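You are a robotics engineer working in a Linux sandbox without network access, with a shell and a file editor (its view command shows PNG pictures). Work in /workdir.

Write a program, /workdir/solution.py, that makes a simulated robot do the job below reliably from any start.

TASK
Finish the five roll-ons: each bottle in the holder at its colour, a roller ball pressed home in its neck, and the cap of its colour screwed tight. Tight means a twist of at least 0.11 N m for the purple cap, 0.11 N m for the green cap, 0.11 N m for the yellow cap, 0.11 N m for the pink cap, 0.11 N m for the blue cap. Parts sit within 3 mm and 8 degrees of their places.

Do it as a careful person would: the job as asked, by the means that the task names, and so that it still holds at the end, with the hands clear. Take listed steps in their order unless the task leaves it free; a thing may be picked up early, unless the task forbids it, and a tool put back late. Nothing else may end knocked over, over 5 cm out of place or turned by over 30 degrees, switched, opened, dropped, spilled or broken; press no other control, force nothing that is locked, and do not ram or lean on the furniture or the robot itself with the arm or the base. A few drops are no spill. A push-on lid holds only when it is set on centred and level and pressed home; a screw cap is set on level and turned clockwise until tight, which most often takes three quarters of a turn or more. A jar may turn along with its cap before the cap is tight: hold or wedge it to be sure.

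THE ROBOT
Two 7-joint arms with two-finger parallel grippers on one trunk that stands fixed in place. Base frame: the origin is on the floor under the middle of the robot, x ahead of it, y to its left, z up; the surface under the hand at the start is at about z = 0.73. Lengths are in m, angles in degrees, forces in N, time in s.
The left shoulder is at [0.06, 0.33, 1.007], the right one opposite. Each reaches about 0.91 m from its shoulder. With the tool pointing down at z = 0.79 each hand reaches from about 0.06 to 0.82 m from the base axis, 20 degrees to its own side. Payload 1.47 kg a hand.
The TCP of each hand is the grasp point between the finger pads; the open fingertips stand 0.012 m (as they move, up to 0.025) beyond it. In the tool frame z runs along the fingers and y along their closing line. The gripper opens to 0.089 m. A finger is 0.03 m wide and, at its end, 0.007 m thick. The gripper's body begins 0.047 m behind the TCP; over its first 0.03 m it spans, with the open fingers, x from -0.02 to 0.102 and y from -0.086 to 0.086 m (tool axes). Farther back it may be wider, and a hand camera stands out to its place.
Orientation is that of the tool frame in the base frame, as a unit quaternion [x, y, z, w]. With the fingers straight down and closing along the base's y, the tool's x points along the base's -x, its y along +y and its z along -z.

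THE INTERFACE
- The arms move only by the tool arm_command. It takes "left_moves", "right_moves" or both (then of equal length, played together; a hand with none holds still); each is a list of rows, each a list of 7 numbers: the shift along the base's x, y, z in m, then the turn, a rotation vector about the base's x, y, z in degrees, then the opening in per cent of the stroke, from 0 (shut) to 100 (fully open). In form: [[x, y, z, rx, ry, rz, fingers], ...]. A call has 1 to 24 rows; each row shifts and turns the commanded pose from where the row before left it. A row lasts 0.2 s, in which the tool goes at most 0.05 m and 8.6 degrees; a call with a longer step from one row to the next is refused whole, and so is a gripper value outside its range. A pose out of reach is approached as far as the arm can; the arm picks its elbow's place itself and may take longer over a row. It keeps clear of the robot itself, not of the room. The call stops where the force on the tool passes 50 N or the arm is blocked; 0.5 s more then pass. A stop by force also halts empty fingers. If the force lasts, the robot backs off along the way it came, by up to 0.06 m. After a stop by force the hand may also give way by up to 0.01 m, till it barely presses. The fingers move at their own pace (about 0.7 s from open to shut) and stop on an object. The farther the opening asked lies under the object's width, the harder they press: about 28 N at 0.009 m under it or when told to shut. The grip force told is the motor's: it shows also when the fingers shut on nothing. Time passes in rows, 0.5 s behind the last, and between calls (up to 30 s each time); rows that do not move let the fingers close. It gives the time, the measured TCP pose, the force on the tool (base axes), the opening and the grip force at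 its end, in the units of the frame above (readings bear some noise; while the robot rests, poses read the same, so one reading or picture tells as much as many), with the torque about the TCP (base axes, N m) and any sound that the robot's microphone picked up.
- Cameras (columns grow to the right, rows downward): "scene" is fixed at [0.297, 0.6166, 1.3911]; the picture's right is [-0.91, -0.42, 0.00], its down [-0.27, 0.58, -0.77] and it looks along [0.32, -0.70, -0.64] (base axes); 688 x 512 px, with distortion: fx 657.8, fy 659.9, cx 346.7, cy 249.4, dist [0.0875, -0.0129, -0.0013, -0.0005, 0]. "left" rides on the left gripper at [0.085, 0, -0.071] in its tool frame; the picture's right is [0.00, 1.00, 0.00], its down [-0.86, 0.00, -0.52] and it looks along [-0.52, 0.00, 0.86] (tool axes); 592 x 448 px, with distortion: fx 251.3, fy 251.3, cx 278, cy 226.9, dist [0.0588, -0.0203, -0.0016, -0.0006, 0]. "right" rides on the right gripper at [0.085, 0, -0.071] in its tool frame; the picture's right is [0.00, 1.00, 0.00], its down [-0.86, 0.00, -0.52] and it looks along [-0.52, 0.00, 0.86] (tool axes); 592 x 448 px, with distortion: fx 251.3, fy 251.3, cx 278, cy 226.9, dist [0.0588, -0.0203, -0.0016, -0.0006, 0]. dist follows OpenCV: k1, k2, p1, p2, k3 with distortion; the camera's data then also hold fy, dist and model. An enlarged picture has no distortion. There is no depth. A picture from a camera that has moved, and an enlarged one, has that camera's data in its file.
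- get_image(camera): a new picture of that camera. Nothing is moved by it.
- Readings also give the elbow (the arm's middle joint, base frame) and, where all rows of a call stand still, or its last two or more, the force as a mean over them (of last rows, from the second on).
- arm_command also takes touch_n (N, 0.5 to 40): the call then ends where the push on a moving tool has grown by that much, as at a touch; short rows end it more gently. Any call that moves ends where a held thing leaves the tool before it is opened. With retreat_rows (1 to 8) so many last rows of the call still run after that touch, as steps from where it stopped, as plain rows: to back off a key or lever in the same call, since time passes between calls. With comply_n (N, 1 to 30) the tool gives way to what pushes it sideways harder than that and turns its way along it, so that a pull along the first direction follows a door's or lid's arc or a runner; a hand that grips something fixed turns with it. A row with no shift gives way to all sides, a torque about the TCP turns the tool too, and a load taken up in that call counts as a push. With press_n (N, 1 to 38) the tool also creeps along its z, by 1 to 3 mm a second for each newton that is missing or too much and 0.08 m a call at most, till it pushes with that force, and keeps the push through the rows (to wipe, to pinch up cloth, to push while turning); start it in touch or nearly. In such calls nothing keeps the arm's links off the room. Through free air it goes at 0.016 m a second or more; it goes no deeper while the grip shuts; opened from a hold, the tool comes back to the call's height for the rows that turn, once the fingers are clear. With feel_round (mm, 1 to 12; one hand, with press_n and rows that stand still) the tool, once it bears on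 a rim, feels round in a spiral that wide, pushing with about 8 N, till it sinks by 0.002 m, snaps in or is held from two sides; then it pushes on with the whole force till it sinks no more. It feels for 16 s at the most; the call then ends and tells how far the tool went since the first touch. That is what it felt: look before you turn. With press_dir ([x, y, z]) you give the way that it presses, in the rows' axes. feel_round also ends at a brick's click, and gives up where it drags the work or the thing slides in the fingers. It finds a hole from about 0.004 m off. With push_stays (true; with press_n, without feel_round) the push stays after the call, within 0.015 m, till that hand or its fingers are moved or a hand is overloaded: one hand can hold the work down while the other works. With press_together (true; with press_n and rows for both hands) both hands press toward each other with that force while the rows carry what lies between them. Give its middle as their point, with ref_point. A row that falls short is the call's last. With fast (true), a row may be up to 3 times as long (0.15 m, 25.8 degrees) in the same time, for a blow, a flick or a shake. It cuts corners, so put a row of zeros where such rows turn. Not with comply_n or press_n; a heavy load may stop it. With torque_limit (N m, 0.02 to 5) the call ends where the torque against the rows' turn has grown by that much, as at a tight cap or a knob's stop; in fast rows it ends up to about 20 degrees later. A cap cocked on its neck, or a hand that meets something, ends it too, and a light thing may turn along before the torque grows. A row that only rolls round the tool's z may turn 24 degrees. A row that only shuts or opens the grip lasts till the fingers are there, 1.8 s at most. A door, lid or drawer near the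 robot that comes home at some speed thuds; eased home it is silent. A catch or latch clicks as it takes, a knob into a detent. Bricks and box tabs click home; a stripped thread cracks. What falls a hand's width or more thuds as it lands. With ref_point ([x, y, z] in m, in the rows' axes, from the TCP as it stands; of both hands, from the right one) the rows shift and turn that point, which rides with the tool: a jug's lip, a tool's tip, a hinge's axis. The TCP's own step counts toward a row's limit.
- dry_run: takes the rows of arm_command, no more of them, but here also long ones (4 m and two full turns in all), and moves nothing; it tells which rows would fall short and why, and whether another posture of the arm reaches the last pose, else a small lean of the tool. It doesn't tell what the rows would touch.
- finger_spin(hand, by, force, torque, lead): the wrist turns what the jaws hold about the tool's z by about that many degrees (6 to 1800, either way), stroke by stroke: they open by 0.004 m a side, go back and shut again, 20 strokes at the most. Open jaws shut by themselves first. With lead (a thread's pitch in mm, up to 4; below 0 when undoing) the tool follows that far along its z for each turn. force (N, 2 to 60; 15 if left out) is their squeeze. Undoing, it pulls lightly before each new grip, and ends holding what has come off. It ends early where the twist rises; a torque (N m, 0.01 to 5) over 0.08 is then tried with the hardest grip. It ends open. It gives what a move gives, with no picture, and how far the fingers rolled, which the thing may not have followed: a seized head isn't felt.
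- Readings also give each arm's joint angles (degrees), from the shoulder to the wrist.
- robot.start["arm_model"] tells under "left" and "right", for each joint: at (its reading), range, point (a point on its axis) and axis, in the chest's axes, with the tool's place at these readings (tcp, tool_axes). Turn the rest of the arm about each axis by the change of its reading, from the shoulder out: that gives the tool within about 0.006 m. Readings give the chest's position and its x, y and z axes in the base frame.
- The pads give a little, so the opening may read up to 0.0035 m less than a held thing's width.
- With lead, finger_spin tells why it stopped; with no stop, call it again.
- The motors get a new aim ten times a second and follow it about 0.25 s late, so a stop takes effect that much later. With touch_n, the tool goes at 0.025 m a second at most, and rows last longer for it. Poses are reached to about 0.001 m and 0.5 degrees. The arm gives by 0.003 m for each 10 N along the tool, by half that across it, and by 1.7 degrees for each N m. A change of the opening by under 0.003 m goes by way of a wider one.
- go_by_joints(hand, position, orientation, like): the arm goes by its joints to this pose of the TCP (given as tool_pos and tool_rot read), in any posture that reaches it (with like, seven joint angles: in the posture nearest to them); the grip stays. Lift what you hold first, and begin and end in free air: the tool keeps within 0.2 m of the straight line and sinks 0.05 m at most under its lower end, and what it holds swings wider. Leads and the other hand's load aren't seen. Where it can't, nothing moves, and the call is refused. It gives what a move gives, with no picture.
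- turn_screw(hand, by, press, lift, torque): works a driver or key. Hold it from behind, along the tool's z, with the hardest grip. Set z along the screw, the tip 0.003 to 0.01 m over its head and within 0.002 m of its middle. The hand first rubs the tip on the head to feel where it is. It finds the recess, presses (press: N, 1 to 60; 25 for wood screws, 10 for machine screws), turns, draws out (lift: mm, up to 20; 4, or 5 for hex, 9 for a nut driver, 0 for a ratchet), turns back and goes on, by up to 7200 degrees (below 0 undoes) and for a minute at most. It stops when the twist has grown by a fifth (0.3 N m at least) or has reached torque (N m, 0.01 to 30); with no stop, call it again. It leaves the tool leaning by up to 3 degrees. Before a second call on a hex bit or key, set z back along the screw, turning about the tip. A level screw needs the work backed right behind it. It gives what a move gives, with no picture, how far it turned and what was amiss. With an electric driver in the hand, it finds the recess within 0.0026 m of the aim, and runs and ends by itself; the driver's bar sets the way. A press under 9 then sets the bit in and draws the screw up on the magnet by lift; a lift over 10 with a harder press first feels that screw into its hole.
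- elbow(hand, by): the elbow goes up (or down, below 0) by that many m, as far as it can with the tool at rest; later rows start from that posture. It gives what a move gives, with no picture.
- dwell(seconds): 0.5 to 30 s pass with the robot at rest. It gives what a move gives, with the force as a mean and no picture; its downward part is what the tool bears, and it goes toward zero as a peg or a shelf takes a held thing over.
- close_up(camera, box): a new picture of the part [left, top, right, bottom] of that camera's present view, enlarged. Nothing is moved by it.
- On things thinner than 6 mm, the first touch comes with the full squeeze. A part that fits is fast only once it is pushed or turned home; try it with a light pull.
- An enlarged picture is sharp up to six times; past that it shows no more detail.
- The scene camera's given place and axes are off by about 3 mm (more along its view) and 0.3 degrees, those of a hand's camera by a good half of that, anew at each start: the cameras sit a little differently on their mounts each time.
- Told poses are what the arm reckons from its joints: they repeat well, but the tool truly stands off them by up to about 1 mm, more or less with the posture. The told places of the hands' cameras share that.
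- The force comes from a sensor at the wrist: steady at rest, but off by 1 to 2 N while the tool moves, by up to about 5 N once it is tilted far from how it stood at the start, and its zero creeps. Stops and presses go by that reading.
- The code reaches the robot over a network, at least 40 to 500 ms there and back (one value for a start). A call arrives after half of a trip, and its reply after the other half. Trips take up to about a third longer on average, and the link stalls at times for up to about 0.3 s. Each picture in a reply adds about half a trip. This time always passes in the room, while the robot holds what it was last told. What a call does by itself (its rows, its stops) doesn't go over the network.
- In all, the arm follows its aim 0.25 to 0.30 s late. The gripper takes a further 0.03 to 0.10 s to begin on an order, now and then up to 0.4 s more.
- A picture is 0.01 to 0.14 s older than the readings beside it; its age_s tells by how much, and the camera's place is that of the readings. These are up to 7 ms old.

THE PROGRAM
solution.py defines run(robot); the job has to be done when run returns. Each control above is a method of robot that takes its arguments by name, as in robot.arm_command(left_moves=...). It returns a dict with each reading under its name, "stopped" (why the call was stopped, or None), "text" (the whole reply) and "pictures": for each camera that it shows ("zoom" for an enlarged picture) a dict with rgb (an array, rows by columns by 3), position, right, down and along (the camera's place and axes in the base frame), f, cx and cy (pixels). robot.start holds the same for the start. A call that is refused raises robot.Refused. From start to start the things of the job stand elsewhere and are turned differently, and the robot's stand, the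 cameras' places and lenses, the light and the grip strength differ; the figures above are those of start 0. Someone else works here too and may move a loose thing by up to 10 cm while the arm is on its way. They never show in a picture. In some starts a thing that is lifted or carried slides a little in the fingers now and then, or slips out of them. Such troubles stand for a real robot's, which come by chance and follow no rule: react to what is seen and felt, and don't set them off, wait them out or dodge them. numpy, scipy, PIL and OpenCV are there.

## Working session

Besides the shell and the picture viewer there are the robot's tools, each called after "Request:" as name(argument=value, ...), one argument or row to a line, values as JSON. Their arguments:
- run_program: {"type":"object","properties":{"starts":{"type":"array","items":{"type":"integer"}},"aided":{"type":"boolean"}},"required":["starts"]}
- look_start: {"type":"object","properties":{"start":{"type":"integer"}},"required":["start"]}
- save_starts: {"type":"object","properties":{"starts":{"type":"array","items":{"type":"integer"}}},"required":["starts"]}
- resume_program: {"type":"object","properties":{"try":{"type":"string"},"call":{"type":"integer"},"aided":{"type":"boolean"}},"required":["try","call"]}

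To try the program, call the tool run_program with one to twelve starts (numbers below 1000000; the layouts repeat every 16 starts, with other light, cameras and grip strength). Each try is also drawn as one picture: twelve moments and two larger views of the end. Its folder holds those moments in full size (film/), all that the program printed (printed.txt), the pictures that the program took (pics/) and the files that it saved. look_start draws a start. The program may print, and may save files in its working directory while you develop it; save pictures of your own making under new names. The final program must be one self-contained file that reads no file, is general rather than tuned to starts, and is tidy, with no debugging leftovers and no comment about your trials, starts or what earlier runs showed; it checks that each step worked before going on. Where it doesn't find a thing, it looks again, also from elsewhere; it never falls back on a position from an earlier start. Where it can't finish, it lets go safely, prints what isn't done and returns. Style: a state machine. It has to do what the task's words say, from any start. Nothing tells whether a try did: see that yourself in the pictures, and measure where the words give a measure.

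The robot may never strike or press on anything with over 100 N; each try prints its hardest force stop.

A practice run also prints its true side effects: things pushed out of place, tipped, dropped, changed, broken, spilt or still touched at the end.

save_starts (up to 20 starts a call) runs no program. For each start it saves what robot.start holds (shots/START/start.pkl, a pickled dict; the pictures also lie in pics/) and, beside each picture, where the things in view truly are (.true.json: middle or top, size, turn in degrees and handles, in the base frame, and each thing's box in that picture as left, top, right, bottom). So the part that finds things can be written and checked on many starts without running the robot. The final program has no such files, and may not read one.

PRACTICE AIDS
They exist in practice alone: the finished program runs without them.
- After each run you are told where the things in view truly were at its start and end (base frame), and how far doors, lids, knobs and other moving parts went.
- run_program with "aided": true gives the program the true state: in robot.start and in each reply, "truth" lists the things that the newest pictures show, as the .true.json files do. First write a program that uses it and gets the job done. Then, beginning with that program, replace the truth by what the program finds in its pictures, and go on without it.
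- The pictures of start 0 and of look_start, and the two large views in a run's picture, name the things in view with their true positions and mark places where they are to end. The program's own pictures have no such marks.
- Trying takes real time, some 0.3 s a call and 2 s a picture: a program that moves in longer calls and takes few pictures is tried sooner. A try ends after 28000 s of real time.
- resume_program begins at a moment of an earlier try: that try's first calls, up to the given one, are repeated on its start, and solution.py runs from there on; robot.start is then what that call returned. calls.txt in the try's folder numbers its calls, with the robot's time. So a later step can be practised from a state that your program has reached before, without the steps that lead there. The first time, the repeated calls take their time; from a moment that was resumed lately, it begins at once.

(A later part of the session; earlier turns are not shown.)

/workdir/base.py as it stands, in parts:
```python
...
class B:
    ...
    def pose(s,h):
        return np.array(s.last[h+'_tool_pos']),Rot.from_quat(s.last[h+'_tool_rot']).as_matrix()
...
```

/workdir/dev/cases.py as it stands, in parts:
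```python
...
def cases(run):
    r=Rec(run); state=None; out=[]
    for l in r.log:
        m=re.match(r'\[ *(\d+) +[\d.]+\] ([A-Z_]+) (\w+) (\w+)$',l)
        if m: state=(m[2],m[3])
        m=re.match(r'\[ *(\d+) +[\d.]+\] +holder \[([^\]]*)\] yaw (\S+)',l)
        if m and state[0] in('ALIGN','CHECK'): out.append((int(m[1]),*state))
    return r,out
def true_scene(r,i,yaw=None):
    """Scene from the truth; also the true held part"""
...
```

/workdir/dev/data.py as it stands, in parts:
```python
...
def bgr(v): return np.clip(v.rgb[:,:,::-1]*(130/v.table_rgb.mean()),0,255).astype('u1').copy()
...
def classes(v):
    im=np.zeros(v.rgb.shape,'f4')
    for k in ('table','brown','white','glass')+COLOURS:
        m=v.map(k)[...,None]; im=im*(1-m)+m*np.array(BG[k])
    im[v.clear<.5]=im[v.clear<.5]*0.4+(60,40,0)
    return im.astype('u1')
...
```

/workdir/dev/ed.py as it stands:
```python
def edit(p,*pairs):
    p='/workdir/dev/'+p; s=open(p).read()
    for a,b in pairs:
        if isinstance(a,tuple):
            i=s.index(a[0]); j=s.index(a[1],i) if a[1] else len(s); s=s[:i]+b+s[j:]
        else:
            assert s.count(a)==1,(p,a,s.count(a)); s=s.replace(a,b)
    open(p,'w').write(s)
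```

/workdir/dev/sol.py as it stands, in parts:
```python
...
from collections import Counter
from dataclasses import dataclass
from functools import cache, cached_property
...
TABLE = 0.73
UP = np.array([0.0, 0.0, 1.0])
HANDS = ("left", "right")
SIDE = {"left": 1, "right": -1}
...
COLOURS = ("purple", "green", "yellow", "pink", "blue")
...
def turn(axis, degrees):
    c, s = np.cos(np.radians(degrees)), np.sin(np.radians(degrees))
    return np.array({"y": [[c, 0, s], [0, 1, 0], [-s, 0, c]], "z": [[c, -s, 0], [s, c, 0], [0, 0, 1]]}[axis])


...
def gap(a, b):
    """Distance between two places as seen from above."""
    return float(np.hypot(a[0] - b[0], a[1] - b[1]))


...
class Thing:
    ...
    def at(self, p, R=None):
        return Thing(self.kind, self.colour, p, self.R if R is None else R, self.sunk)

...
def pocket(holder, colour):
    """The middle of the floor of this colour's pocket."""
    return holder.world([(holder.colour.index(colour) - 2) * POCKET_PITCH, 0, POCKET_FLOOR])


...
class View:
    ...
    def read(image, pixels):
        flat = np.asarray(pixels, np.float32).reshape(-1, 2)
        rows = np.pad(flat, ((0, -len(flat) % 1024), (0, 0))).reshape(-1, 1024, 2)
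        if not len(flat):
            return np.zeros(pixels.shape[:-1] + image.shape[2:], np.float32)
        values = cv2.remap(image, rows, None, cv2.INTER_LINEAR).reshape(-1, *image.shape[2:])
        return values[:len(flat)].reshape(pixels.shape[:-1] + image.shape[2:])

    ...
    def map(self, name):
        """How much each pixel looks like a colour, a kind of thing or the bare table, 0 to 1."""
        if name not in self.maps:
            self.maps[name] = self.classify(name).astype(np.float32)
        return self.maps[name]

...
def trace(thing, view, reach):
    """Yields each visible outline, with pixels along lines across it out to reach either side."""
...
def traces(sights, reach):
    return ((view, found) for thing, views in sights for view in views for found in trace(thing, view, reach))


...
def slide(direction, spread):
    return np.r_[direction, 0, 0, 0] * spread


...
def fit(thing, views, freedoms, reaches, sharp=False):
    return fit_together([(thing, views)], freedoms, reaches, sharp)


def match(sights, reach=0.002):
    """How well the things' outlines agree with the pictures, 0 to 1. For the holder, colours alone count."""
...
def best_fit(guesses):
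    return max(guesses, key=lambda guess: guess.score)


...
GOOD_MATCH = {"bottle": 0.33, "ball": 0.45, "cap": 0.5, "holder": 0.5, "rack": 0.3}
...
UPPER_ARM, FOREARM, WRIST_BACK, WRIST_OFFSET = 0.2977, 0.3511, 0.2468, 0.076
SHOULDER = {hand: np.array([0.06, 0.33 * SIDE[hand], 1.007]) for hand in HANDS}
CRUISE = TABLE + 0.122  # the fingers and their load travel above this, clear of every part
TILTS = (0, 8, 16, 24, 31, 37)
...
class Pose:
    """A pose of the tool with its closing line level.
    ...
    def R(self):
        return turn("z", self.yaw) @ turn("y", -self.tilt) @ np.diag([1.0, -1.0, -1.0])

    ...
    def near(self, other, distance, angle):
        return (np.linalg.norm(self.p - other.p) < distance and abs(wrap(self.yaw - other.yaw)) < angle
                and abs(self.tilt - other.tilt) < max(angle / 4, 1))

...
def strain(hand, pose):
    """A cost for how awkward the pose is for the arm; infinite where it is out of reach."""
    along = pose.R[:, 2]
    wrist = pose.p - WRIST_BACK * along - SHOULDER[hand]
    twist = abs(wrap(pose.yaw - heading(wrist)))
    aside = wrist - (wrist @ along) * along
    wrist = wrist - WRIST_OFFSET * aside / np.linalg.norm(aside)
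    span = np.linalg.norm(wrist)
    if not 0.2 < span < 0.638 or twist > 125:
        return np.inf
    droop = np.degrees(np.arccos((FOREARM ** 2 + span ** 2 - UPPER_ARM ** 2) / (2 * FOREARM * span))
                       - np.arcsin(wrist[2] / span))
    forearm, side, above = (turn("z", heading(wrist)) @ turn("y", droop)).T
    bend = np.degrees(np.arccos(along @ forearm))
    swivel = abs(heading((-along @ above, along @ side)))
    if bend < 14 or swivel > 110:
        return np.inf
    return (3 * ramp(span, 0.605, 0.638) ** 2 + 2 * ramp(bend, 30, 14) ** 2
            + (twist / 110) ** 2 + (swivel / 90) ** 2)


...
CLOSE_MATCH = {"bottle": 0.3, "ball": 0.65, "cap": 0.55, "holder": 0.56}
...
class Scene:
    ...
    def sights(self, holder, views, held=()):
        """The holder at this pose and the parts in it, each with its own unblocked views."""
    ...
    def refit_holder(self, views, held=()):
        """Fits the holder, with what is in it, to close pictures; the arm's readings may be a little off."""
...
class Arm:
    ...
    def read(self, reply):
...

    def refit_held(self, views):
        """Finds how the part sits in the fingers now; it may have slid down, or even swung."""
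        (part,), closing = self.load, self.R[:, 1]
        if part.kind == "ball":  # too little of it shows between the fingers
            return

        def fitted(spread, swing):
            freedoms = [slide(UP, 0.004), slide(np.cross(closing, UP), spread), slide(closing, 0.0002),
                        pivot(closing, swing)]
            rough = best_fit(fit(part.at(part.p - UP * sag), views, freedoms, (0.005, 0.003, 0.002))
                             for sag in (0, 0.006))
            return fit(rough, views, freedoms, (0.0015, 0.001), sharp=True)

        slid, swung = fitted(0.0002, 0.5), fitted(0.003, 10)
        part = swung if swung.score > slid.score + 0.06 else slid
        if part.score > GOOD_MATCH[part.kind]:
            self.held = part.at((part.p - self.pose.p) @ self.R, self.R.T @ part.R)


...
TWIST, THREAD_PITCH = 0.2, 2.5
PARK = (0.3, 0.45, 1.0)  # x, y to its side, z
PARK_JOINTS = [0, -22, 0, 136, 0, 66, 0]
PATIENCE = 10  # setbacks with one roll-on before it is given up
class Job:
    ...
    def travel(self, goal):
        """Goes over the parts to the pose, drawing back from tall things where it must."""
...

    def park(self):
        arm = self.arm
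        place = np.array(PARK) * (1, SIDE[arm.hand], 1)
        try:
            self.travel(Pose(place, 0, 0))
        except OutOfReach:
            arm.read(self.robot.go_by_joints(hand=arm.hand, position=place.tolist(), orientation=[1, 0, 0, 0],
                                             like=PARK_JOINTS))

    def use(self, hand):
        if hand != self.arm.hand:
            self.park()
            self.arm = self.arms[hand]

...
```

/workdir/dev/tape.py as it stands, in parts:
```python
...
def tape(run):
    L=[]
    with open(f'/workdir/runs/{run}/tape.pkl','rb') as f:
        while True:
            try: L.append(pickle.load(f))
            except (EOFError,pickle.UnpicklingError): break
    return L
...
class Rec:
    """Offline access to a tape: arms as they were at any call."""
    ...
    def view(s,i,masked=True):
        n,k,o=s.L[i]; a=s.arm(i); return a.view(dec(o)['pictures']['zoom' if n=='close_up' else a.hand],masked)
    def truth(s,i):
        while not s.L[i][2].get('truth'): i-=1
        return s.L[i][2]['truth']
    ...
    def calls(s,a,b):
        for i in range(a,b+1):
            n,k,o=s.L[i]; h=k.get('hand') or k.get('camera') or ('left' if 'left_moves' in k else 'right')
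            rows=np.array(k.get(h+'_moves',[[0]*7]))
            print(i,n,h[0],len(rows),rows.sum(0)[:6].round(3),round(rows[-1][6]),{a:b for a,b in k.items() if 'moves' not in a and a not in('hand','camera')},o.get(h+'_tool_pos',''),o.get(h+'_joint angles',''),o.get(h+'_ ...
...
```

```bash
cd /workdir && cat > tmp/c2.py <<'E'
import sys; sys.path.insert(0,'/workdir/dev')
from tape import *
r=Rec('011_start7')
for h in HANDS: print([j['range'] for j in r.start['arm_model'][h]['joints']] if 'joints' in r.start['arm_model'][h] else r.start['arm_model'][h])
r.calls(166,171); r.calls(178,186); r.calls(343,348)
ims=[]
for i in (170,171,347,348):
    v=r.view(i); ims+= [cv2.resize(bgr(v),(440,333)), cv2.resize(classes(v),(440,333))]
cv2.imwrite('tmp/a.png',np.vstack([np.hstack(ims[0::2]),np.hstack(ims[1::2])]))
for i in (162,171,200,339,348,370): print(i,[ (t['centre'],t['yaw']) for t in r.truth(i) if t['name']=='bottle holder'])
E
python3 tmp/c2.py | cut -c1-260
```

```text
{'at': [38.07, -20.47, -15.33, 121.91, -5.43, 77.96, -155.23], 'range': [[-175.0, 175.0], [-116.0, 118.0], [-175.0, 175.0], [-3.0, 181.0], [-175.0, 175.0], [-95.0, 178.0], [-175.0, 175.0]], 'point': [[0.06, 0.33, 0.0], [0.06, 0.33, 0.0], [-0.0207, 0.3932, 0.27
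{'at': [-68.07, 27.53, 97.45, 113.37, -28.72, 72.7, -140.44], 'range': [[-175.0, 175.0], [-116.0, 118.0], [-175.0, 175.0], [-3.0, 181.0], [-175.0, 175.0], [-95.0, 178.0], [-175.0, 175.0]], 'point': [[0.06, -0.33, 0.0], [0.06, -0.33, 0.0], [0.1106, -0.4556, 0.2
166 arm_command l 2 [0. 0. 0. 0. 0. 0.] 45 {} [0.5272, 0.0242, 0.8041] [4.5, 27.2, 26.5, 116.8, 3.6, 29.8, -60.8] 0.0403  ["left joints allow a turn about the tool's z of: [160.0, -260.0]"]
167 arm_command l 6 [ 0.     0.     0.074 -0.001  0.006 -0.   ] 45 {} [0.5275, 0.0242, 0.8785] [2.2, 18.9, 29.0, 114.3, 6.6, 40.1, -61.0] 0.0403  ["left joints allow a turn about the tool's z of: [160.0, -250.0]"]
168 arm_command l 7 [ 0.    -0.006 -0.002 14.679  6.024 35.409] 45 {} [0.5276, 0.0185, 0.8757] [18.8, 23.9, 17.2, 102.0, -8.6, 55.8, -10.5] 0.0403  ["left joints allow a turn about the tool's z of: [190.0, -200.0]"]
169 dwell r 1 [0 0 0 0 0 0] 0 {'seconds': 0.5} [0.2992, -0.4502, 1.0007] [-172.0, 47.9, 154.2, 146.0, -19.1, 79.7, -6.4] 0.0403  
170 get_image l 1 [0 0 0 0 0 0] 0 {}     
171 close_up l 1 [0 0 0 0 0 0] 0 {'box': [178, 128, 377, 279]}     
178 get_image l 1 [0 0 0 0 0 0] 0 {}     
179 arm_command l 9 [-0.219 -0.     0.    -0.125 12.013  0.093] 0 {} [0.4101, 0.1704, 1.0002] [15.6, -25.1, 9.9, 138.0, 0.0, 57.6, 25.0] 0.0  ["left joints allow a turn about the tool's z of: [250.0, -200.0]"]
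180 get_image l 1 [0 0 0 0 0 0] 0 {}     
181 arm_command l 11 [-0.11   0.28  -0.     0.115 10.098 -0.105] 0 {} [0.3004, 0.4505, 1.0006] [0.1, -45.3, -20.2, 146.3, -14.5, 77.7, -11.4] 0.0  ["left joints allow a turn about the tool's z of: [240.0, -290.0]"]
182 elbow l 1 [0 0 0 0 0 0] 0 {'by': 0.1} [0.3005, 0.4503, 1.0004] [-4.9, -44.1, -16.5, 146.5, -11.7, 76.9, -14.3] 0.0  
183 elbow r 1 [0 0 0 0 0 0] 0 {'by': 0.1} [0.2992, -0.4502, 1.0007] [-171.9, 47.9, 154.1, 146.0, -19.1, 79.7, -6.3] 0.0403  
184 arm_command r 6 [  0.111   0.05   -0.001  -0.229 -10.229  -0.005] 45 {} [0.4099, -0.4, 0.9998] [-144.8, 41.6, 141.2, 141.6, -28.0, 64.8, 12.3] 0.0403  ["right joints allow a turn about the tool's z of: [180.0, -220.0]"]
185 elbow r 1 [0 0 0 0 0 0] 0 {'by': 0.1} [0.41, -0.3997, 1.0] [-169.4, 33.4, 160.4, 142.8, -11.3, 59.4, -1.9] 0.0403  
186 arm_command r 2 [0. 0. 0. 0. 0. 0.] 0 {} [0.41, -0.3997, 1.0] [-169.3, 33.4, 160.3, 142.8, -11.4, 59.4, -1.8] 0.0  ["right joints allow a turn about the tool's z of: [180.0, -220.0]"]
343 arm_command l 2 [0. 0. 0. 0. 0. 0.] 41 {} [0.5382, -0.098, 0.8451] [44.1, 40.7, -3.1, 79.1, 2.2, 60.4, -4.1] 0.0357  ["left joints allow a turn about the tool's z of: [190.0, -200.0]"]
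344 arm_command l 4 [ 0.     0.     0.031 -0.044  0.044  0.   ] 41 {} [0.5384, -0.0985, 0.8762] [44.0, 38.9, -3.0, 76.9, 2.0, 64.4, -4.0] 0.0357  ["left joints allow a turn about the tool's z of: [190.0, -200.0]"]
345 arm_command l 3 [-0.001  0.001 -0.    -0.147 -0.068  4.773] 45 {} [0.5371, -0.0976, 0.8757] [44.4, 38.6, -3.7, 77.4, 2.8, 64.3, 0.2] 0.0395  ["left joints allow a turn about the tool's z of: [190.0, -190.0]"]
346 dwell r 1 [0 0 0 0 0 0] 0 {'seconds': 0.5} [0.3003, -0.4497, 0.9996] [-171.3, 47.8, 153.8, 146.1, -19.4, 79.5, -6.0] 0.0395  
347 get_image l 1 [0 0 0 0 0 0] 0 {}     
348 close_up l 1 [0 0 0 0 0 0] 0 {'box': [195, 172, 358, 296]}     
162 [([0.528, 0.018, 0.746], -85.0)]
171 [([0.528, 0.018, 0.746], -85.0)]
200 [([0.528, 0.018, 0.746], -85.0)]
339 [([0.528, 0.018, 0.746], -85.0)]
348 [([0.528, 0.018, 0.746], -85.0)]
370 [([0.528, 0.018, 0.746], -85.0)]
```

View /workdir/tmp/a.png

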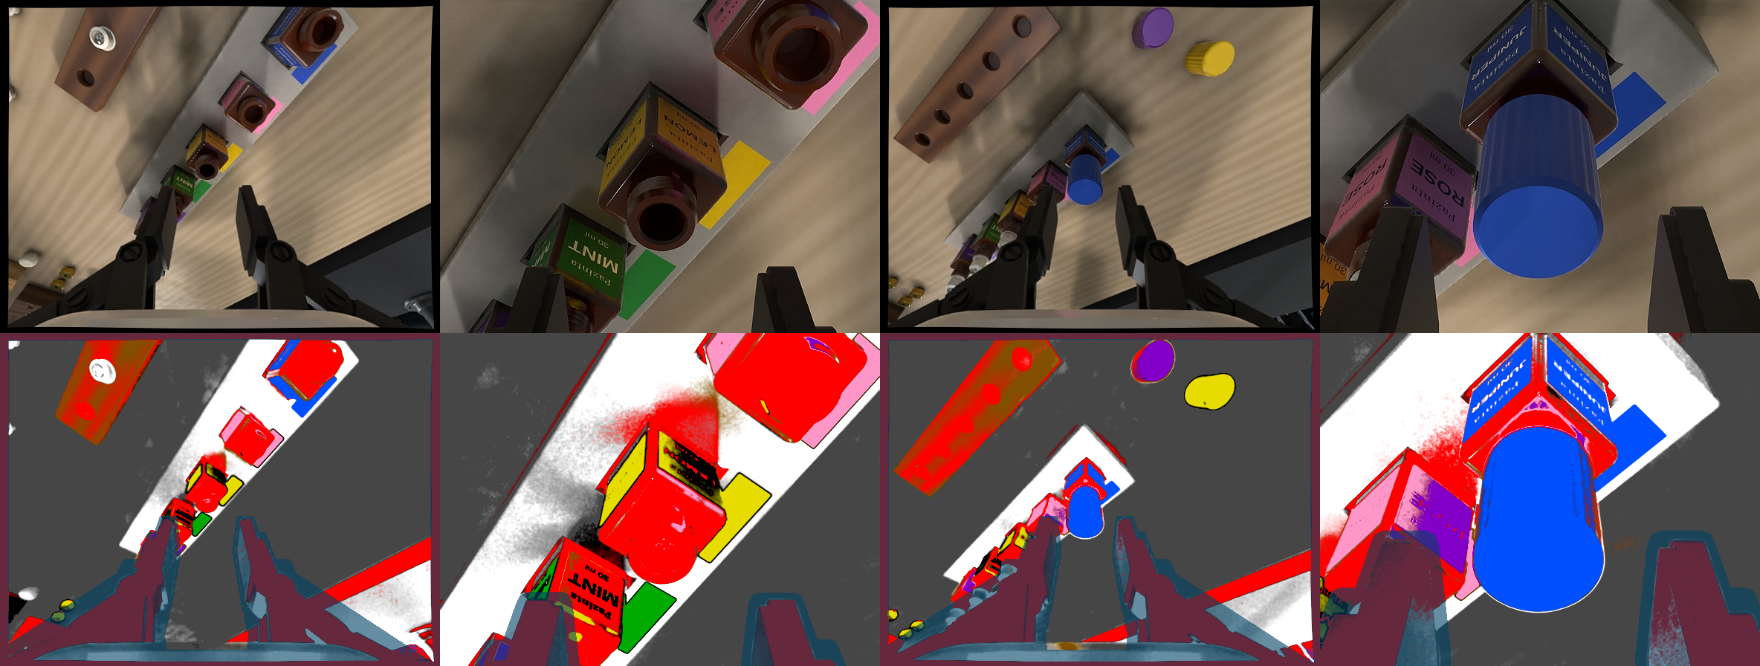

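```bash
cd /workdir; cat tmp/a3.py; ls runs/011_start3; cat runs/011_start3/printed.txt | head -20
```

```text
import sys,time; sys.path.insert(0,'/workdir/dev')
from cases import *
rng=np.random.default_rng(0); big=float(sys.argv[1]); E=[]
for run in sys.argv[2:]:
    r,C=cases(run); y0=float(re.search(r'holder .*? yaw (\S+)',' '.join(r.log[:6]))[1])
    for i,st,col in C:
        sc,held=true_scene(r,i,y0); H=sc.holder; V=[r.view(i-1),r.view(i)]; p0=pocket(H,col)
        a=rng.uniform(0,360); sc.holder=H.at(H.p+turn('z',a)@(big*1e-3,0,0),turn('z',rng.normal()*.2*big)@H.R)
        t0=time.time()
        try: sc.refit_holder(V,held)
        except Trouble: print(run,i,st,col,'LOST'); continue
        e=(pocket(sc.holder,col)-p0)*1e3; E.append([*e,sc.holder.yaw-y0,sc.holder.score,time.time()-t0,r.arm(i).hand=='left',int(run[9:])])
        if np.hypot(*e[:2])>2 or sc.holder.score<.6: print(run,i,st,col,np.round(E[-1],2))
E=np.array(E)
for k in np.unique(E[:,6:],axis=0):
    F=E[(E[:,6:]==k).all(1)]; print(k,len(F),F.mean(0)[:6].round(2),F.std(0)[:5].round(2),F[:,4].min().round(2))
calls.txt
dev.txt
film
film.png
pics
printed.txt
solution.py
tape.pkl
grasp: the fingers did not shut on the roller ball
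approach: the roller ball is not where it was
choose: there is no way to take the roller ball
approach: the roller ball is not where it was
approach: the roller ball is not where it was
choose: there is no way to take the roller ball
choose: no ball for the green roll-on is to be seen
5 of 5 roll-ons are finished.
```

```bash
cd /workdir && cat > tmp/c3.py <<'E'
import sys,time; sys.path.insert(0,'/workdir/dev')
from cases import *
import sol
sol.CLOSE_MATCH['holder']=0
rng=np.random.default_rng(0)
r=Rec('011_start7')
y0=-85.4
for i in (171,348):
    sc,held=true_scene(r,i,y0); H=sc.holder; V=[r.view(i-1),r.view(i)]
    if i==348: sc.filled['blue']=3; sc.loose=[t for t in sc.loose if gap(t.p,pocket(H,'blue'))>.01]
    print(sc.filled)
    sc.refit_holder(V,held); print(i,sc.holder.p,sc.holder.yaw,sc.holder.score)
    for th,vs in sc.sights(sc.holder,V):
        for v in vs:
            for name,*_,lines in trace(th,v,0.002):
                l=v.read(v.map(name),lines[:,(3,5,15,17)]); print('  ',th.kind,name,len(lines),l[:,:2].mean().round(2),l[:,2:].mean().round(2))
E
python3 tmp/c3.py
```

```text
{'purple': 1, 'green': 1, 'yellow': 1, 'pink': 1, 'blue': 1}
171 [0.5277 0.018  0.7297] -85.3324077572405 0.5230157
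   holder white 38 0.87 0.0
   holder purple 2 0.71 0.0
   holder green 14 0.99 0.0
   holder yellow 17 0.95 0.0
   holder pink 14 1.0 0.0
   holder blue 16 1.0 0.0
   holder white 18 1.0 0.01
   holder green 16 1.0 0.0
   holder yellow 17 0.99 0.0
   holder pink 10 1.0 0.0
   bottle green bottle 50 0.72 0.57
   bottle green 26 0.03 0.15
   bottle green bottle 44 0.93 0.67
   bottle green 26 0.07 0.14
   bottle yellow bottle 82 0.69 0.51
   bottle yellow 30 0.22 0.09
   bottle yellow bottle 82 0.79 0.49
   bottle yellow 30 0.39 0.08
   bottle pink bottle 81 0.88 0.48
   bottle pink bottle 50 0.99 0.53
   bottle blue bottle 60 0.87 0.58
{'purple': 2, 'green': 2, 'yellow': 2, 'pink': 2, 'blue': 3}
348 [0.5285 0.0185 0.7298] -85.46867127467276 0.5451153
   holder white 11 0.88 0.09
   holder pink 2 0.37 0.0
   holder blue 10 1.0 0.03
   holder white 8 1.0 0.14
   holder pink 3 0.67 0.0
   holder blue 11 1.0 0.0
   bottle purple bottle 30 0.82 0.03
   bottle purple 6 0.94 0.0
   bottle green bottle 33 0.47 0.36
   bottle green 13 0.05 0.0
   bottle yellow bottle 34 0.7 0.45
   bottle yellow 12 0.48 0.07
   bottle pink bottle 48 0.93 0.69
   bottle pink 19 0.81 0.16
   bottle pink bottle 48 0.72 0.81
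   bottle pink 20 0.46 0.15
   bottle blue bottle 54 0.95 0.72
   bottle blue bottle 53 0.89 0.68
```

```bash
cd /workdir && cat > tmp/c4.py <<'E'
import sys,time; sys.path.insert(0,'/workdir/dev')
from cases import *
for s in range(8):
    L=tape(f'011_start{s}')
    if s==0:
        for t in L[0][2]['truth']: print({k:v for k,v in t.items() if k not in('box','boxes')})
    first={}; 
    for i,(n,k,o) in enumerate(L):
        for t in o.get('truth') or []:
            if t['name'].split()[-1] in('bottle','cap','ball'): continue
            key=t['name']; c=np.array(t['centre'])
            lst=first.setdefault(key,[])
            if not any(np.linalg.norm(c-q)<0.002 for q,_ in lst): lst.append((c,i))
    print(s,{k:[(tuple(q.round(3).tolist()),i) for q,i in v] for k,v in first.items() if any(i>40 for q,i in v) and len(v)>1})
E
python3 tmp/c4.py | cut -c1-420
```

```text
{'name': 'bottle holder', 'centre': [0.626, 0.008, 0.746], 'size': [0.304, 0.08, 0.032], 'yaw': -84.0, 'tilt': 0, 'foot_top_z': [0.73, 0.762]}
{'name': 'purple bottle', 'centre': [0.512, 0.257, 0.766], 'size': [0.03, 0.03, 0.072], 'yaw': 12.0, 'tilt': 0, 'foot_top_z': [0.73, 0.802]}
{'name': 'green bottle', 'centre': [0.76, 0.149, 0.766], 'size': [0.03, 0.03, 0.072], 'yaw': -21.0, 'tilt': 0, 'foot_top_z': [0.73, 0.802]}
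{'name': 'yellow bottle', 'centre': [0.611, 0.298, 0.766], 'size': [0.03, 0.03, 0.072], 'yaw': 4.0, 'tilt': 0, 'foot_top_z': [0.73, 0.802]}
{'name': 'pink bottle', 'centre': [0.381, 0.098, 0.766], 'size': [0.03, 0.03, 0.072], 'yaw': 137.0, 'tilt': 0, 'foot_top_z': [0.73, 0.802]}
{'name': 'blue bottle', 'centre': [0.721, 0.22, 0.766], 'size': [0.03, 0.03, 0.072], 'yaw': 87.0, 'tilt': 0, 'foot_top_z': [0.73, 0.802]}
{'name': 'roller ball', 'centre': [0.733, 0.147, 0.738], 'size': [0.018, 0.018, 0.026], 'yaw': 152.0, 'tilt': 97, 'foot_top_z': [0.726, 0.75]}
{'name': 'purple cap', 'centre': [0.625, -0.272, 0.747], 'size': [0.026, 0.026, 0.035], 'yaw': 103.0, 'tilt': 0, 'foot_top_z': [0.73, 0.765]}
{'name': 'roller ball', 'centre': [0.791, 0.031, 0.743], 'size': [0.018, 0.018, 0.026], 'yaw': -69.0, 'tilt': 0, 'foot_top_z': [0.73, 0.756]}
{'name': 'green cap', 'centre': [0.576, -0.205, 0.747], 'size': [0.026, 0.026, 0.035], 'yaw': 19.0, 'tilt': 0, 'foot_top_z': [0.73, 0.765]}
{'name': 'roller ball', 'centre': [0.796, -0.026, 0.743], 'size': [0.018, 0.018, 0.026], 'yaw': -120.0, 'tilt': 0, 'foot_top_z': [0.73, 0.756]}
{'name': 'yellow cap', 'centre': [0.537, -0.022, 0.747], 'size': [0.026, 0.026, 0.035], 'yaw': 162.0, 'tilt': 0, 'foot_top_z': [0.73, 0.765]}
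{'name': 'roller ball', 'centre': [0.736, -0.067, 0.75], 'size': [0.018, 0.018, 0.026], 'yaw': 93.0, 'tilt': 0, 'foot_top_z': [0.737, 0.763]}
{'name': 'pink cap', 'centre': [0.648, -0.217, 0.747], 'size': [0.026, 0.026, 0.035], 'yaw': 123.0, 'tilt': 0, 'foot_top_z': [0.73, 0.765]}
{'name': 'roller ball', 'centre': [0.738, -0.108, 0.75], 'size': [0.018, 0.018, 0.026], 'yaw': 93.0, 'tilt': 0, 'foot_top_z': [0.737, 0.763]}
{'name': 'blue cap', 'centre': [0.461, -0.255, 0.747], 'size': [0.026, 0.026, 0.035], 'yaw': 59.0, 'tilt': 0, 'foot_top_z': [0.73, 0.765]}
0 {}
1 {}
2 {}
3 {}
4 {}
5 {}
6 {}
7 {'mallet head': [((0.687, 0.41, 0.741), 72), ((0.625, 0.41, 0.741), 97)]}
```

```bash
cd /workdir && cat > tmp/c5.py <<'E'
import sys,time; sys.path.insert(0,'/workdir/dev')
from cases import *
for run in sys.argv[1:]:
    L=tape(run); print(run)
    log=open(f'/workdir/runs/{run}/dev.txt').read().split('\n')
    G=[]; part=None
    for l in log:
        m=re.match(r'\[ *(\d+) +[\d.]+\] +refit (\w+ \w+) .*?tilt (\S+)',l)
        if m: part=(m[2],float(m[3]))
        m=re.match(r'\[ *(\d+) +[\d.]+\] GRASP (\w+) (\w+)',l)
        if m: G.append((int(m[1]),m[3],part))
    for i,h,(name,tilt) in G:
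        j=i+1
        while not (L[j][0]=='arm_command' and h+'_moves' in L[j][1] and L[j][1][h+'_moves'][0][6]==0): j+=1
        out=[]; first=None
        while j<len(L):
            n,k,o=L[j]
            if n=='arm_command' and h+'_moves' in k and k[h+'_moves'][0][6]>0: break
            if o.get('truth') and h+'_tool_pos' in o:
                p=np.array(o[h+'_tool_pos']); R=Rotation.from_quat(o[h+'_tool_rot']).as_matrix()
                T=[t for t in o['truth'] if t['name']==name]
                if T:
                    t=min(T,key=lambda t:np.linalg.norm(t['centre']-p)); q=(t['centre']-p)@R*1e3
                    if first is None: first=q
                    out.append((j,q-first,t['tilt'],o[h+'_grip_width']))
            j+=1
            if len(out)>12: break
        if out and (max(np.abs(d).max() for _,d,_,_ in out)>2.5): print(' ',name,tilt,h,' '.join(f"{j}:{d.round(0).astype(int).tolist()}/{t}/{w*1e3:.1f}" for j,d,t,w in out[:8]))
E
python3 tmp/c5.py 011_start{0,1,2,3,4,5,6,7} | cut -c1-330
```

```text
011_start0
  blue bottle 0.0 right 192:[0, 0, 0]/0/30.0 193:[0, 0, 0]/0/30.0 194:[1, 1, 4]/0/30.0 195:[1, 0, 4]/0/30.0 198:[1, 1, 4]/0/30.0 199:[1, 1, 4]/0/30.0 202:[1, 1, 4]/0/30.0 203:[1, 1, 4]/0/30.0
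  roller ball 97.0 left 338:[0, 0, 0]/97/17.2 339:[0, 0, 0]/97/17.2 340:[75, 6, 110]/97/0.0 341:[-57, -4, 233]/97/0.0 343:[-93, 149, 134]/0/0.0 345:[-88, -25, 136]/1/0.0 347:[162, -24, 193]/1/0.0 349:[119, 176, 239]/97/0.0
  roller ball 97.0 left 376:[0, 0, 0]/97/17.6 377:[-1, -1, 1]/97/17.6 378:[0, -1, 1]/97/17.6 379:[0, -1, 1]/97/17.6 382:[0, 0, 1]/97/17.6 383:[-36, -2, 72]/97/0.0
  roller ball 97.0 left 462:[0, 0, 0]/97/17.2 463:[25, 2, 118]/68/0.0 464:[27, 2, 123]/97/0.0 465:[-106, 60, 227]/97/0.0 466:[-110, 61, 227]/97/0.0 468:[-123, 218, 128]/0/0.0 469:[-123, 218, 128]/0/0.0 471:[-123, 218, 128]/0/0.0
011_start1
  green bottle 0.0 left 45:[0, 0, 0]/0/30.0 46:[0, 0, 4]/0/30.0 47:[0, 0, 4]/0/30.0 48:[0, 0, 3]/0/30.0 51:[0, 0, 5]/0/30.0 52:[0, 0, 6]/0/30.0 55:[0, 0, 6]/0/30.0 56:[0, 0, 6]/0/30.0
  purple bottle 0.0 left 120:[0, 0, 0]/0/30.0 121:[1, 0, -1]/1/30.0 122:[0, 1, 3]/0/30.0 123:[0, 1, 3]/0/30.0 126:[1, 1, 3]/0/30.0 127:[0, 1, 3]/0/30.0 130:[0, 1, 3]/0/30.0 131:[1, 0, 3]/0/30.0
  roller ball 0.0 left 240:[0, 0, 0]/0/14.8 241:[0, 0, 0]/0/14.8 242:[0, 0, 0]/0/14.8 243:[0, 0, 0]/0/14.8 246:[0, 0, 0]/0/14.8 247:[0, 0, 1]/0/14.8 248:[1, 0, -3]/2/14.8
  purple cap 0.0 right 488:[0, 0, 0]/0/25.2 489:[0, -1, 1]/0/25.2 490:[0, 0, -3]/0/25.2 491:[0, -1, -3]/0/25.2 494:[0, 0, -3]/0/25.2 495:[0, 0, -3]/0/25.2 496:[0, 0, -2]/0/25.2
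011_start2
  blue bottle 0.0 left 137:[0, 0, 0]/0/30.1 138:[0, 0, 0]/0/30.1 139:[0, 0, 0]/0/30.1 140:[0, 0, 0]/0/30.1 143:[0, -1, 3]/0/30.1 144:[0, -1, 3]/0/30.1 147:[0, -1, 2]/0/30.1 148:[0, 0, 2]/0/30.1
  yellow cap 0.0 left 290:[0, 0, 0]/0/25.3 291:[0, 0, 0]/0/25.3 292:[0, 0, -3]/0/25.3 293:[0, 0, -3]/0/25.3 296:[0, 0, -3]/0/25.3 297:[0, 0, -3]/0/25.3 298:[0, 0, -3]/0/25.3 299:[1, 0, -3]/0/25.3
011_start3
011_start4
011_start5
011_start6
011_start7
  roller ball 0.0 right 214:[0, 0, 0]/0/14.7 215:[-1, 0, 0]/0/14.7 216:[-1, 1, 0]/0/14.7 217:[-1, 1, 0]/0/14.7 218:[0, 0, 0]/0/14.7 219:[0, 0, 0]/0/14.7 222:[0, 0, -1]/1/14.7 223:[-1, 0, 0]/0/14.7
  roller ball 0.0 left 269:[0, 0, 0]/1/14.7 270:[0, 1, 0]/1/14.7 271:[0, 0, 0]/1/14.7 272:[0, 0, -1]/1/14.7 275:[0, 0, 0]/0/14.7 276:[1, 0, 0]/1/14.7 277:[0, 0, -3]/1/14.7
```

```bash
cd /workdir && grep -h "held" runs/011_start*/dev.txt runs/009*/dev.txt runs/010*/dev.txt | grep -v "roller" | grep err | python3 -c "
import sys,re
n=0
for l in sys.stdin:
    m=re.search(r'held (\w+ \w+).*?tilt (\S+) score.*?err \[(.*?)\] true yaw \S+ tilt (\d+)',l)
    if not m: continue
    n+=1; e=[float(x) for x in m[3].split()]
    if float(m[2])>2 or int(m[4])>1 or max(map(abs,e))>1.6: print(l[:14],m[1],m[2],m[4],e)
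print(n)
"; python3 - <<'E'
import sys; sys.path.insert(0,'/workdir/dev')
from tape import *
L=tape('011_start1')
for i in range(272,277): print(L[i][2]['text'][-420:].replace('\n',' | ')); print()
E
```

```text
[ 118  207.8]  blue bottle 5.6 0 [0.2, 2.7, -0.0]
[ 122  212.4]  blue bottle 0.3 5 [-0.4, 2.5, 0.4]
[ 156  266.5]  blue bottle 0.2 6 [-0.1, 2.8, -0.0]
[ 228  398.8]  green bottle 7.8 0 [-0.6, -1.0, -7.3]
[ 232  402.8]  green bottle 8.1 8 [-0.2, -0.6, 0.0]
[ 150  235.2]  yellow bottle 2.7 1 [0.1, 0.9, -0.9]
[ 154  239.1]  yellow bottle 0.3 3 [0.2, 1.3, 0.3]
[  72  117.1]  purple bottle 0.7 0 [-0.2, -0.0, 1.7]
[ 153  247.8]  green bottle 3.9 1 [1.2, 1.2, 1.9]
[ 157  251.9]  green bottle 2.2 4 [1.9, 2.4, -2.2]
[ 161  255.4]  green bottle 2.2 4 [2.1, 2.4, -2.7]
[  41   75.4]  pink bottle 1.8 1 [-2.6, -1.5, -2.0]
[  45   79.8]  pink bottle 1.1 0 [-1.9, -0.7, -1.5]
[  69  120.1]  purple bottle 1.2 1 [-2.4, 0.5, -1.3]
[  73  124.5]  purple bottle 0.8 0 [-2.7, -0.7, -1.5]
[  80  134.6]  purple bottle 1.2 0 [-2.4, -0.5, -1.2]
[  84  138.9]  purple bottle 1.0 0 [-2.1, -0.8, -2.4]
[ 107  175.4]  yellow bottle 1.7 0 [-0.3, 1.7, -1.5]
[ 587 1047.2]  yellow cap 1.8 0 [-0.4, -1.8, -1.3]
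[ 594 1057.8]  yellow cap 3.4 0 [-0.9, -2.4, -2.3]
[  41   71.0]  pink bottle 1.4 0 [-1.6, -0.4, -1.8]
[  45   75.0]  pink bottle 1.3 0 [-2.5, -0.7, -1.4]
[  68  108.0]  purple bottle 1.8 0 [-1.9, -1.0, -1.8]
[  72  112.0]  purple bottle 1.7 0 [-1.3, -0.9, -1.9]
[  96  152.5]  green bottle 0.9 1 [-0.2, 2.3, -1.6]
[ 100  156.4]  green bottle 0.9 1 [-0.1, 3.2, -2.8]
[ 123  191.0]  yellow bottle 1.6 1 [-0.4, 2.4, -2.5]
[ 127  194.9]  yellow bottle 1.2 0 [-0.6, 1.7, -1.8]
[ 178  275.0]  blue bottle 1.1 0 [0.4, -1.8, -1.7]
[ 182  278.9]  blue bottle 1.2 0 [-0.3, -2.6, -1.3]
[  49   80.7]  purple bottle 1.6 0 [-1.5, 1.5, -1.8]
[  56   89.8]  purple bottle 2.1 1 [-2.8, 2.2, -2.7]
[  67  102.9]  purple bottle 1.7 1 [-2.3, 0.9, -2.4]
[  71  106.8]  purple bottle 1.7 0 [-1.7, 1.4, -1.5]
[ 117  187.9]  purple bottle 1.4 0 [-2.0, 0.9, -2.1]
[ 121  191.7]  purple bottle 1.2 1 [-1.6, 0.8, -1.7]
[ 128  200.8]  purple bottle 1.5 0 [-1.9, 1.7, -1.7]
[ 178  288.3]  purple bottle 1.9 1 [-1.9, 0.6, -0.7]
[ 182  292.2]  purple bottle 2.1 1 [-1.5, 1.1, -1.4]
[ 193  305.2]  purple bottle 2.0 1 [-1.9, 0.6, -1.2]
[ 243  391.9]  yellow bottle 1.8 0 [-1.3, 1.2, -2.0]
[ 254  404.8]  yellow bottle 2.0 0 [-1.9, 0.7, -1.7]
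[ 277  438.3]  blue bottle 1.5 0 [-1.8, 1.1, -1.4]
[ 281  442.1]  blue bottle 1.9 1 [-1.8, 1.0, -1.5]
[ 292  455.1]  blue bottle 1.7 0 [-1.6, 1.5, -2.0]
[ 299  464.1]  blue bottle 1.8 1 [-1.8, 0.9, -1.3]
[ 303  468.0]  blue bottle 1.9 0 [-1.1, 0.9, -1.7]
[ 330  505.4]  pink bottle 0.9 0 [-1.3, -2.0, -1.3]
[ 341  518.3]  pink bottle 0.7 1 [-0.9, -2.2, -1.3]
[ 352  531.3]  pink bottle 0.6 1 [-1.5, -1.7, -1.6]
[ 360  543.9]  pink bottle 0.6 1 [-2.0, 1.4, -1.6]
[ 400  613.6]  pink bottle 1.4 0 [-2.3, -0.3, -0.8]
[ 438  685.5]  pink bottle 1.1 1 [-1.2, -2.4, -1.8]
[ 442  689.4]  pink bottle 0.9 1 [-2.1, -2.2, -1.5]
[ 450  702.5]  pink bottle 0.7 1 [-2.2, 0.5, -1.3]
[ 488  771.7]  pink bottle 1.4 0 [-2.0, -1.6, -1.6]
[ 492  775.6]  pink bottle 1.3 0 [-1.4, -2.3, -1.4]
[ 500  786.0]  pink bottle 1.0 0 [-1.5, -2.4, -1.9]
[ 504  789.9]  pink bottle 0.8 0 [-2.0, -2.3, -1.2]
[ 512  802.8]  pink bottle 0.3 1 [-2.0, 0.7, -0.4]
[ 870 1424.9]  blue cap 2.6 0 [-1.0, 0.6, -2.6]
[ 874 1428.2]  blue cap 0.1 2 [-1.6, 1.0, -1.5]
207
force: [0.6, -0.1, -0.1] | right_mean force: [0.51, -0.08, -0.03] | right_wrist_torque: [0.01, 0.09, -0.01] | right_grip_width: 0.0 | right_grip_force: 19.4 | right_joint angles: [-6.9, -43.9, -15.1, 146.7, -10.6, 76.7, -15.3] | right_elbow: [-0.107, -0.3241, 1.253] | left joints allow a turn about the tool's z of: [240.0, -290.0] | chest position: [0.0001, 0.0, 1.0069] | chest axes: [[1.0, 0.0, 0.0], [0.0, 1.0, 0.0], [0.0, 0.0, 1.0]]

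force: 0.1 | right_joint angles: [61.4, 26.7, 18.7, 105.5, -70.7, 63.1, 121.7] | right_elbow: [0.1291, -0.1668, 1.247] | right hand out of reach, approached as far as the arm can: row 20 (row 20: the arm would meet the other arm; short by 0.011 m and 1.0 degrees) | right joints allow a turn about the tool's z of: [50.0, 0.0] | chest position: [0.0001, 0.0, 1.0069] | chest axes: [[1.0, 0.0, 0.0], [0.0, 1.0, 0.0], [0.0, 0.0, 1.0]]

] | right_force: [0.9, -0.1, -0.2] | right_mean force: [0.71, 0.04, -0.13] | right_wrist_torque: [-0.01, 0.07, 0.02] | right_grip_width: 0.03 | right_grip_force: 0.2 | right_joint angles: [61.4, 26.6, 18.7, 105.5, -70.7, 63.1, 121.6] | right_elbow: [0.129, -0.168, 1.247] | right joints allow a turn about the tool's z of: [50.0, 0.0] | chest position: [0.0001, 0.0, 1.0069] | chest axes: [[1.0, 0.0, 0.0], [0.0, 1.0, 0.0], [0.0, 0.0, 1.0]]

rip_force: 0.1 | right_joint angles: [61.4, 26.6, 18.7, 105.5, -70.7, 63.1, 121.6] | right_elbow: [0.129, -0.168, 1.247] | right hand out of reach, approached as far as the arm can: row 1 (row 1: the arm would meet the other arm; short by 0.038 m and 3.0 degrees) | right joints allow a turn about the tool's z of: [50.0, 0.0] | chest position: [0.0001, 0.0, 1.0069] | chest axes: [[1.0, 0.0, 0.0], [0.0, 1.0, 0.0], [0.0, 0.0, 1.0]]

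rip_force: 0.0 | right_joint angles: [61.4, 26.6, 18.7, 105.5, -70.7, 63.1, 121.6] | right_elbow: [0.129, -0.168, 1.247] | right hand out of reach, approached as far as the arm can: row 1 (row 1: the arm would meet the other arm; short by 0.038 m and 3.0 degrees) | right joints allow a turn about the tool's z of: [50.0, 0.0] | chest position: [0.0001, 0.0, 1.0069] | chest axes: [[1.0, 0.0, 0.0], [0.0, 1.0, 0.0], [0.0, 0.0, 1.0]]
```

```bash
cd /workdir && python3 tmp/c5.py 008_start0 008_start1 008_start10 008_start11 008_start4 008_start6 009_start0 009_start2 009_start6 010_start2 2>&1 | cut -c1-250; grep -c "held roller ball.*tilt 9" runs/0*/dev.txt; grep -h "held roller ball.*tilt 9" runs/0*/dev.txt | cut -c1-200
```

```text
Traceback (most recent call last):
  File "/workdir/tmp/c5.py", line 4, in <module>
    L=tape(run); print(run)
  File "/workdir/dev/tape.py", line 8, in tape
    with open(f'/workdir/runs/{run}/tape.pkl','rb') as f:
         ~~~~^^^^^^^^^^^^^^^^^^^^^^^^^^^^^^^^^^^^^^
FileNotFoundError: [Errno 2] No such file or directory: '/workdir/runs/008_start0/tape.pkl'
runs/009_start0/dev.txt:3
runs/009_start2/dev.txt:0
runs/009_start6/dev.txt:0
runs/010_start2/dev.txt:0
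runs/011_start0/dev.txt:3
runs/011_start1/dev.txt:2
runs/011_start2/dev.txt:0
runs/011_start3/dev.txt:0
runs/011_start4/dev.txt:0
runs/011_start5/dev.txt:0
runs/011_start6/dev.txt:0
runs/011_start7/dev.txt:0
[ 316  514.1]     held roller ball [0.3595 0.2825 0.8608] yaw 180 tilt 96.9 score 0.00 | err [-0.5 -0.5 -0.2] true yaw 79 tilt 97 in hand [-7.1  0.1 21.8] w 0.0172
[ 337  556.5]     held roller ball [ 0.3603 -0.1379  0.8611] yaw -165 tilt 96.7 score 0.00 | err [0.3 0.1 0.1] true yaw 95 tilt 97 in hand [ 5.9 -0.1 17.8] w 0.0172
[ 359  601.0]     held roller ball [0.3595 0.2829 0.8603] yaw -45 tilt 97.2 score 0.00 | err [-0.5 -0.1  0.3] true yaw -145 tilt 97 in hand [-6.   0.  18.6] w 0.0172
[ 381  683.1]     held roller ball [ 0.3596 -0.1383  0.8602] yaw -164 tilt 96.4 score 0.00 | err [0.6 0.7 0.2] true yaw -68 tilt 97 in hand [-6.2  0.  19. ] w 0.0176
[ 425  766.6]     held roller ball [0.3592 0.2818 0.8602] yaw 180 tilt 97.4 score 0.00 | err [ 1.2 -0.2  0.2] true yaw 102 tilt 98 in hand [-5.7  0.  18.6] w 0.0172
[ 527  956.4]     held roller ball [0.3605 0.281  0.8604] yaw -45 tilt 96.9 score 0.00 | err [-0.5 -0.   0.4] true yaw 56 tilt 97 in hand [-5.6  0.  18. ] w 0.0172
[ 266  418.7]     held roller ball [0.3604 0.3168 0.86  ] yaw 179 tilt 96.8 score 0.00 | err [ 0.4 -0.2 -1. ] true yaw 149 tilt 97 in hand [ 6.3  0.  18.3] w 0.0172
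[ 311  501.2]     held roller ball [0.3607 0.3149 0.8605] yaw -60 tilt 96.8 score 0.00 | err [ 0.7 -1.1 -0.5] true yaw -2 tilt 97 in hand [-5.7  0.  17.8] w 0.0172
```

```bash
cd /workdir/dev && python3 - <<'E'
from ed import edit
# parked arm
edit('s5_plan.py',
("CRUISE = TABLE + 0.122", "PARK = {hand: np.array([0.3, 0.45 * SIDE[hand], 1.0]) for hand in HANDS}\nCRUISE = TABLE + 0.122"),
("""    wrist = pose.p - WRIST_BACK * along - SHOULDER[hand]
    twist =""","""    wrist = pose.p - WRIST_BACK * along
    if any(gap(point, PARK[other]) < 0.26 for point in (pose.p, wrist) for other in HANDS if other != hand):
        return np.inf
    wrist = wrist - SHOULDER[hand]
    twist ="""))
edit('s7_arm.py',
(("    def refit_held(self, views):",None),'''    def refit_held(self, views):
        """Finds how the part sits in the fingers now, as it may have slid up or down."""
        (part,), closing = self.load, self.R[:, 1]
        if part.kind == "ball":  # too little of it shows between the fingers
            return
        freedoms = [slide(UP, 0.004), slide(np.cross(closing, UP), 0.0002), slide(closing, 0.0002)]
        part = best_fit(fit(part.at(part.p - UP * sag), views, freedoms, (0.005, 0.003, 0.002)) for sag in (0, 0.006))
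        part = fit(part, views, freedoms, (0.0015, 0.001), sharp=True)
        if part.score > GOOD_MATCH[part.kind]:
            self.held = part.at((part.p - self.pose.p) @ self.R, self.held.R)
'''))
edit('s8_job.py',
("PARK = (0.3, 0.45, 1.0)  # x, y to its side, z\n",""),
(("    def park(self):","    def use(self, hand):"),'''    def park(self):
        """Takes the hand aside; an arm that is wound up is brought into its plain posture there."""
        arm, place = self.arm, Pose(PARK[self.arm.hand], 0, 0)
        with suppress(OutOfReach):
            self.travel(place)
        if abs(arm.swivel) > 90 or not arm.pose.near(place, 0.05, 30):
            with suppress(self.robot.Refused):
                arm.read(self.robot.go_by_joints(hand=arm.hand, position=place.p.tolist(), orientation=[1, 0, 0, 0],
                                                 like=PARK_JOINTS))

'''))
edit('s1_shapes.py',("from dataclasses","from contextlib import suppress\nfrom dataclasses"))
E
./build.sh dev; cd ..; cat > tmp/c6.py <<'E'
import sys,time; sys.path.insert(0,'/workdir/dev')
from cases import *
import sol
sol.CLOSE_MATCH['holder']=0
rng=np.random.default_rng(0)
def marks(sc,V,held):
    tot=n=0
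    for view,(name,*_,lines) in traces(sc.sights(sc.holder,V,held)[:1],0.002):
        if name in COLOURS:
            l=view.read(view.map(name),lines[:,(3,5,15,17)]); tot+=(l[:,:2].mean(1)-l[:,2:].mean(1)).sum(); n+=len(lines)
    return tot,n
for run in sys.argv[1:]:
    r,C=cases(run); y0=float(re.search(r'holder .*? yaw (\S+)',' '.join(r.log[:9]))[1])
    for i,st,col in C[::2]:
        out=[]
        for mode in (0,1,2):
            sc,held=true_scene(r,i,y0); H=sc.holder; V=[r.view(i-1),r.view(i)]
            d=[(0,0,0),H.R@(0.058*rng.choice([-1,1]),0,0),turn('z',rng.uniform(0,360))@(rng.uniform(.02,.1),0,0)][mode]
            sc.holder=H.at(H.p+d); sc.refit_holder(V,held); t,n=marks(sc,V,held)
            out+=[gap(sc.holder.p,H.p)*1e3,sc.holder.score,t,n]
        print(run,i,st,col,*np.round(out,2),flush=True)
E
(python3 tmp/c6.py 011_start7 011_start2 > tmp/o1.txt &  python3 tmp/c6.py 011_start3 011_start5 > tmp/o2.txt; wait); cat tmp/o1.txt tmp/o2.txt | python3 -c "
import sys,numpy as np
A=np.array([l.split()[4:] for l in sys.stdin],float).reshape(-1,4)
ok=A[:,0]<2.5; np.set_printoptions(precision=2,suppress=True,linewidth=200)
print(ok.sum(),(~ok).sum())
print('all',np.sort(A[ok,1])[:8],np.sort(A[~ok,1])[-8:])
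m=A[:,2]/np.maximum(A[:,3],20); print('marks',np.sort(m[ok])[:8],np.sort(m[~ok])[-8:]); print(np.sort(A[ok,3])[:12])
"
```

```text
5 10
all [0.93 0.95 0.95 0.99 0.99] [0. 0. 0. 0. 0. 0. 0. 0.]
marks [0.95 0.95 0.96 0.99 0.99] [0. 0. 0. 0. 0. 0. 0. 0.]
[101. 139. 161. 180. 244.]Traceback (most recent call last):
  File "/workdir/tmp/c6.py", line 13, in <module>
    r,C=cases(run); y0=float(re.search(r'holder .*? yaw (\S+)',' '.join(r.log[:9]))[1])
                             ~~~~~~~~~~~~~~~~~~~~~~~~~~~~~~~~~~~~~~~~~~~~~~~~~~~~~~^^^
TypeError: 'NoneType' object is not subscriptable
Traceback (most recent call last):
  File "/workdir/tmp/c6.py", line 19, in <module>
    sc.holder=H.at(H.p+d); sc.refit_holder(V,held); t,n=marks(sc,V,held)
                           ~~~~~~~~~~~~~~~^^^^^^^^
  File "/workdir/dev/sol.py", line 1046, in refit_holder
    raise Trouble("the holder is not where it was")
sol.Trouble: the holder is not where it was
```

```bash
cd /workdir && sed -i "s/\['holder'\]=0/['holder']=-9/; s/r.log\[:9\]/r.log[:30]/" tmp/c6.py; (python3 tmp/c6.py 011_start7 011_start2 > tmp/o1.txt &  python3 tmp/c6.py 011_start3 011_start5 > tmp/o2.txt; wait); cat tmp/o1.txt tmp/o2.txt | python3 -c "
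import sys,numpy as np
A=np.array([l.split()[4:] for l in sys.stdin],float).reshape(-1,4)
ok=A[:,0]<2.5; np.set_printoptions(precision=2,suppress=True,linewidth=200)
print(ok.sum(),(~ok).sum())
print('all',np.sort(A[ok,1])[:8],np.sort(A[~ok,1])[-8:])
m=A[:,2]/np.maximum(A[:,3],20); print('marks',np.sort(m[ok])[:8],np.sort(m[~ok])[-8:]); print(np.sort(A[ok,3])[:12])
print(A[~ok][np.argsort(m[~ok])[-5:]]); print(A[ok][np.argsort(m[ok])[:5]])
"
```

```text
93 183
all [0.66 0.72 0.72 0.73 0.75 0.78 0.79 0.79] [0.11 0.13 0.13 0.14 0.2  0.21 0.22 0.32]
marks [0.91 0.93 0.93 0.93 0.94 0.95 0.95 0.95] [0.2  0.21 0.28 0.3  0.33 0.34 0.42 0.44]
[20. 24. 24. 25. 25. 26. 26. 27. 27. 28. 29. 30.]
[[ 13.53   0.11   6.51  22.  ]
 [ 42.68   0.22  38.46 116.  ]
 [ 36.85   0.13  23.77  69.  ]
 [ 38.25   0.21  22.48  53.  ]
 [ 31.34   0.2   20.15  46.  ]]
[[  1.36   0.83  72.53  80.  ]
 [  0.99   0.88  30.56  33.  ]
 [  1.28   0.87  39.03  42.  ]
 [  0.8    0.92  96.96 104.  ]
 [  0.24   0.88  36.77  39.  ]]
```

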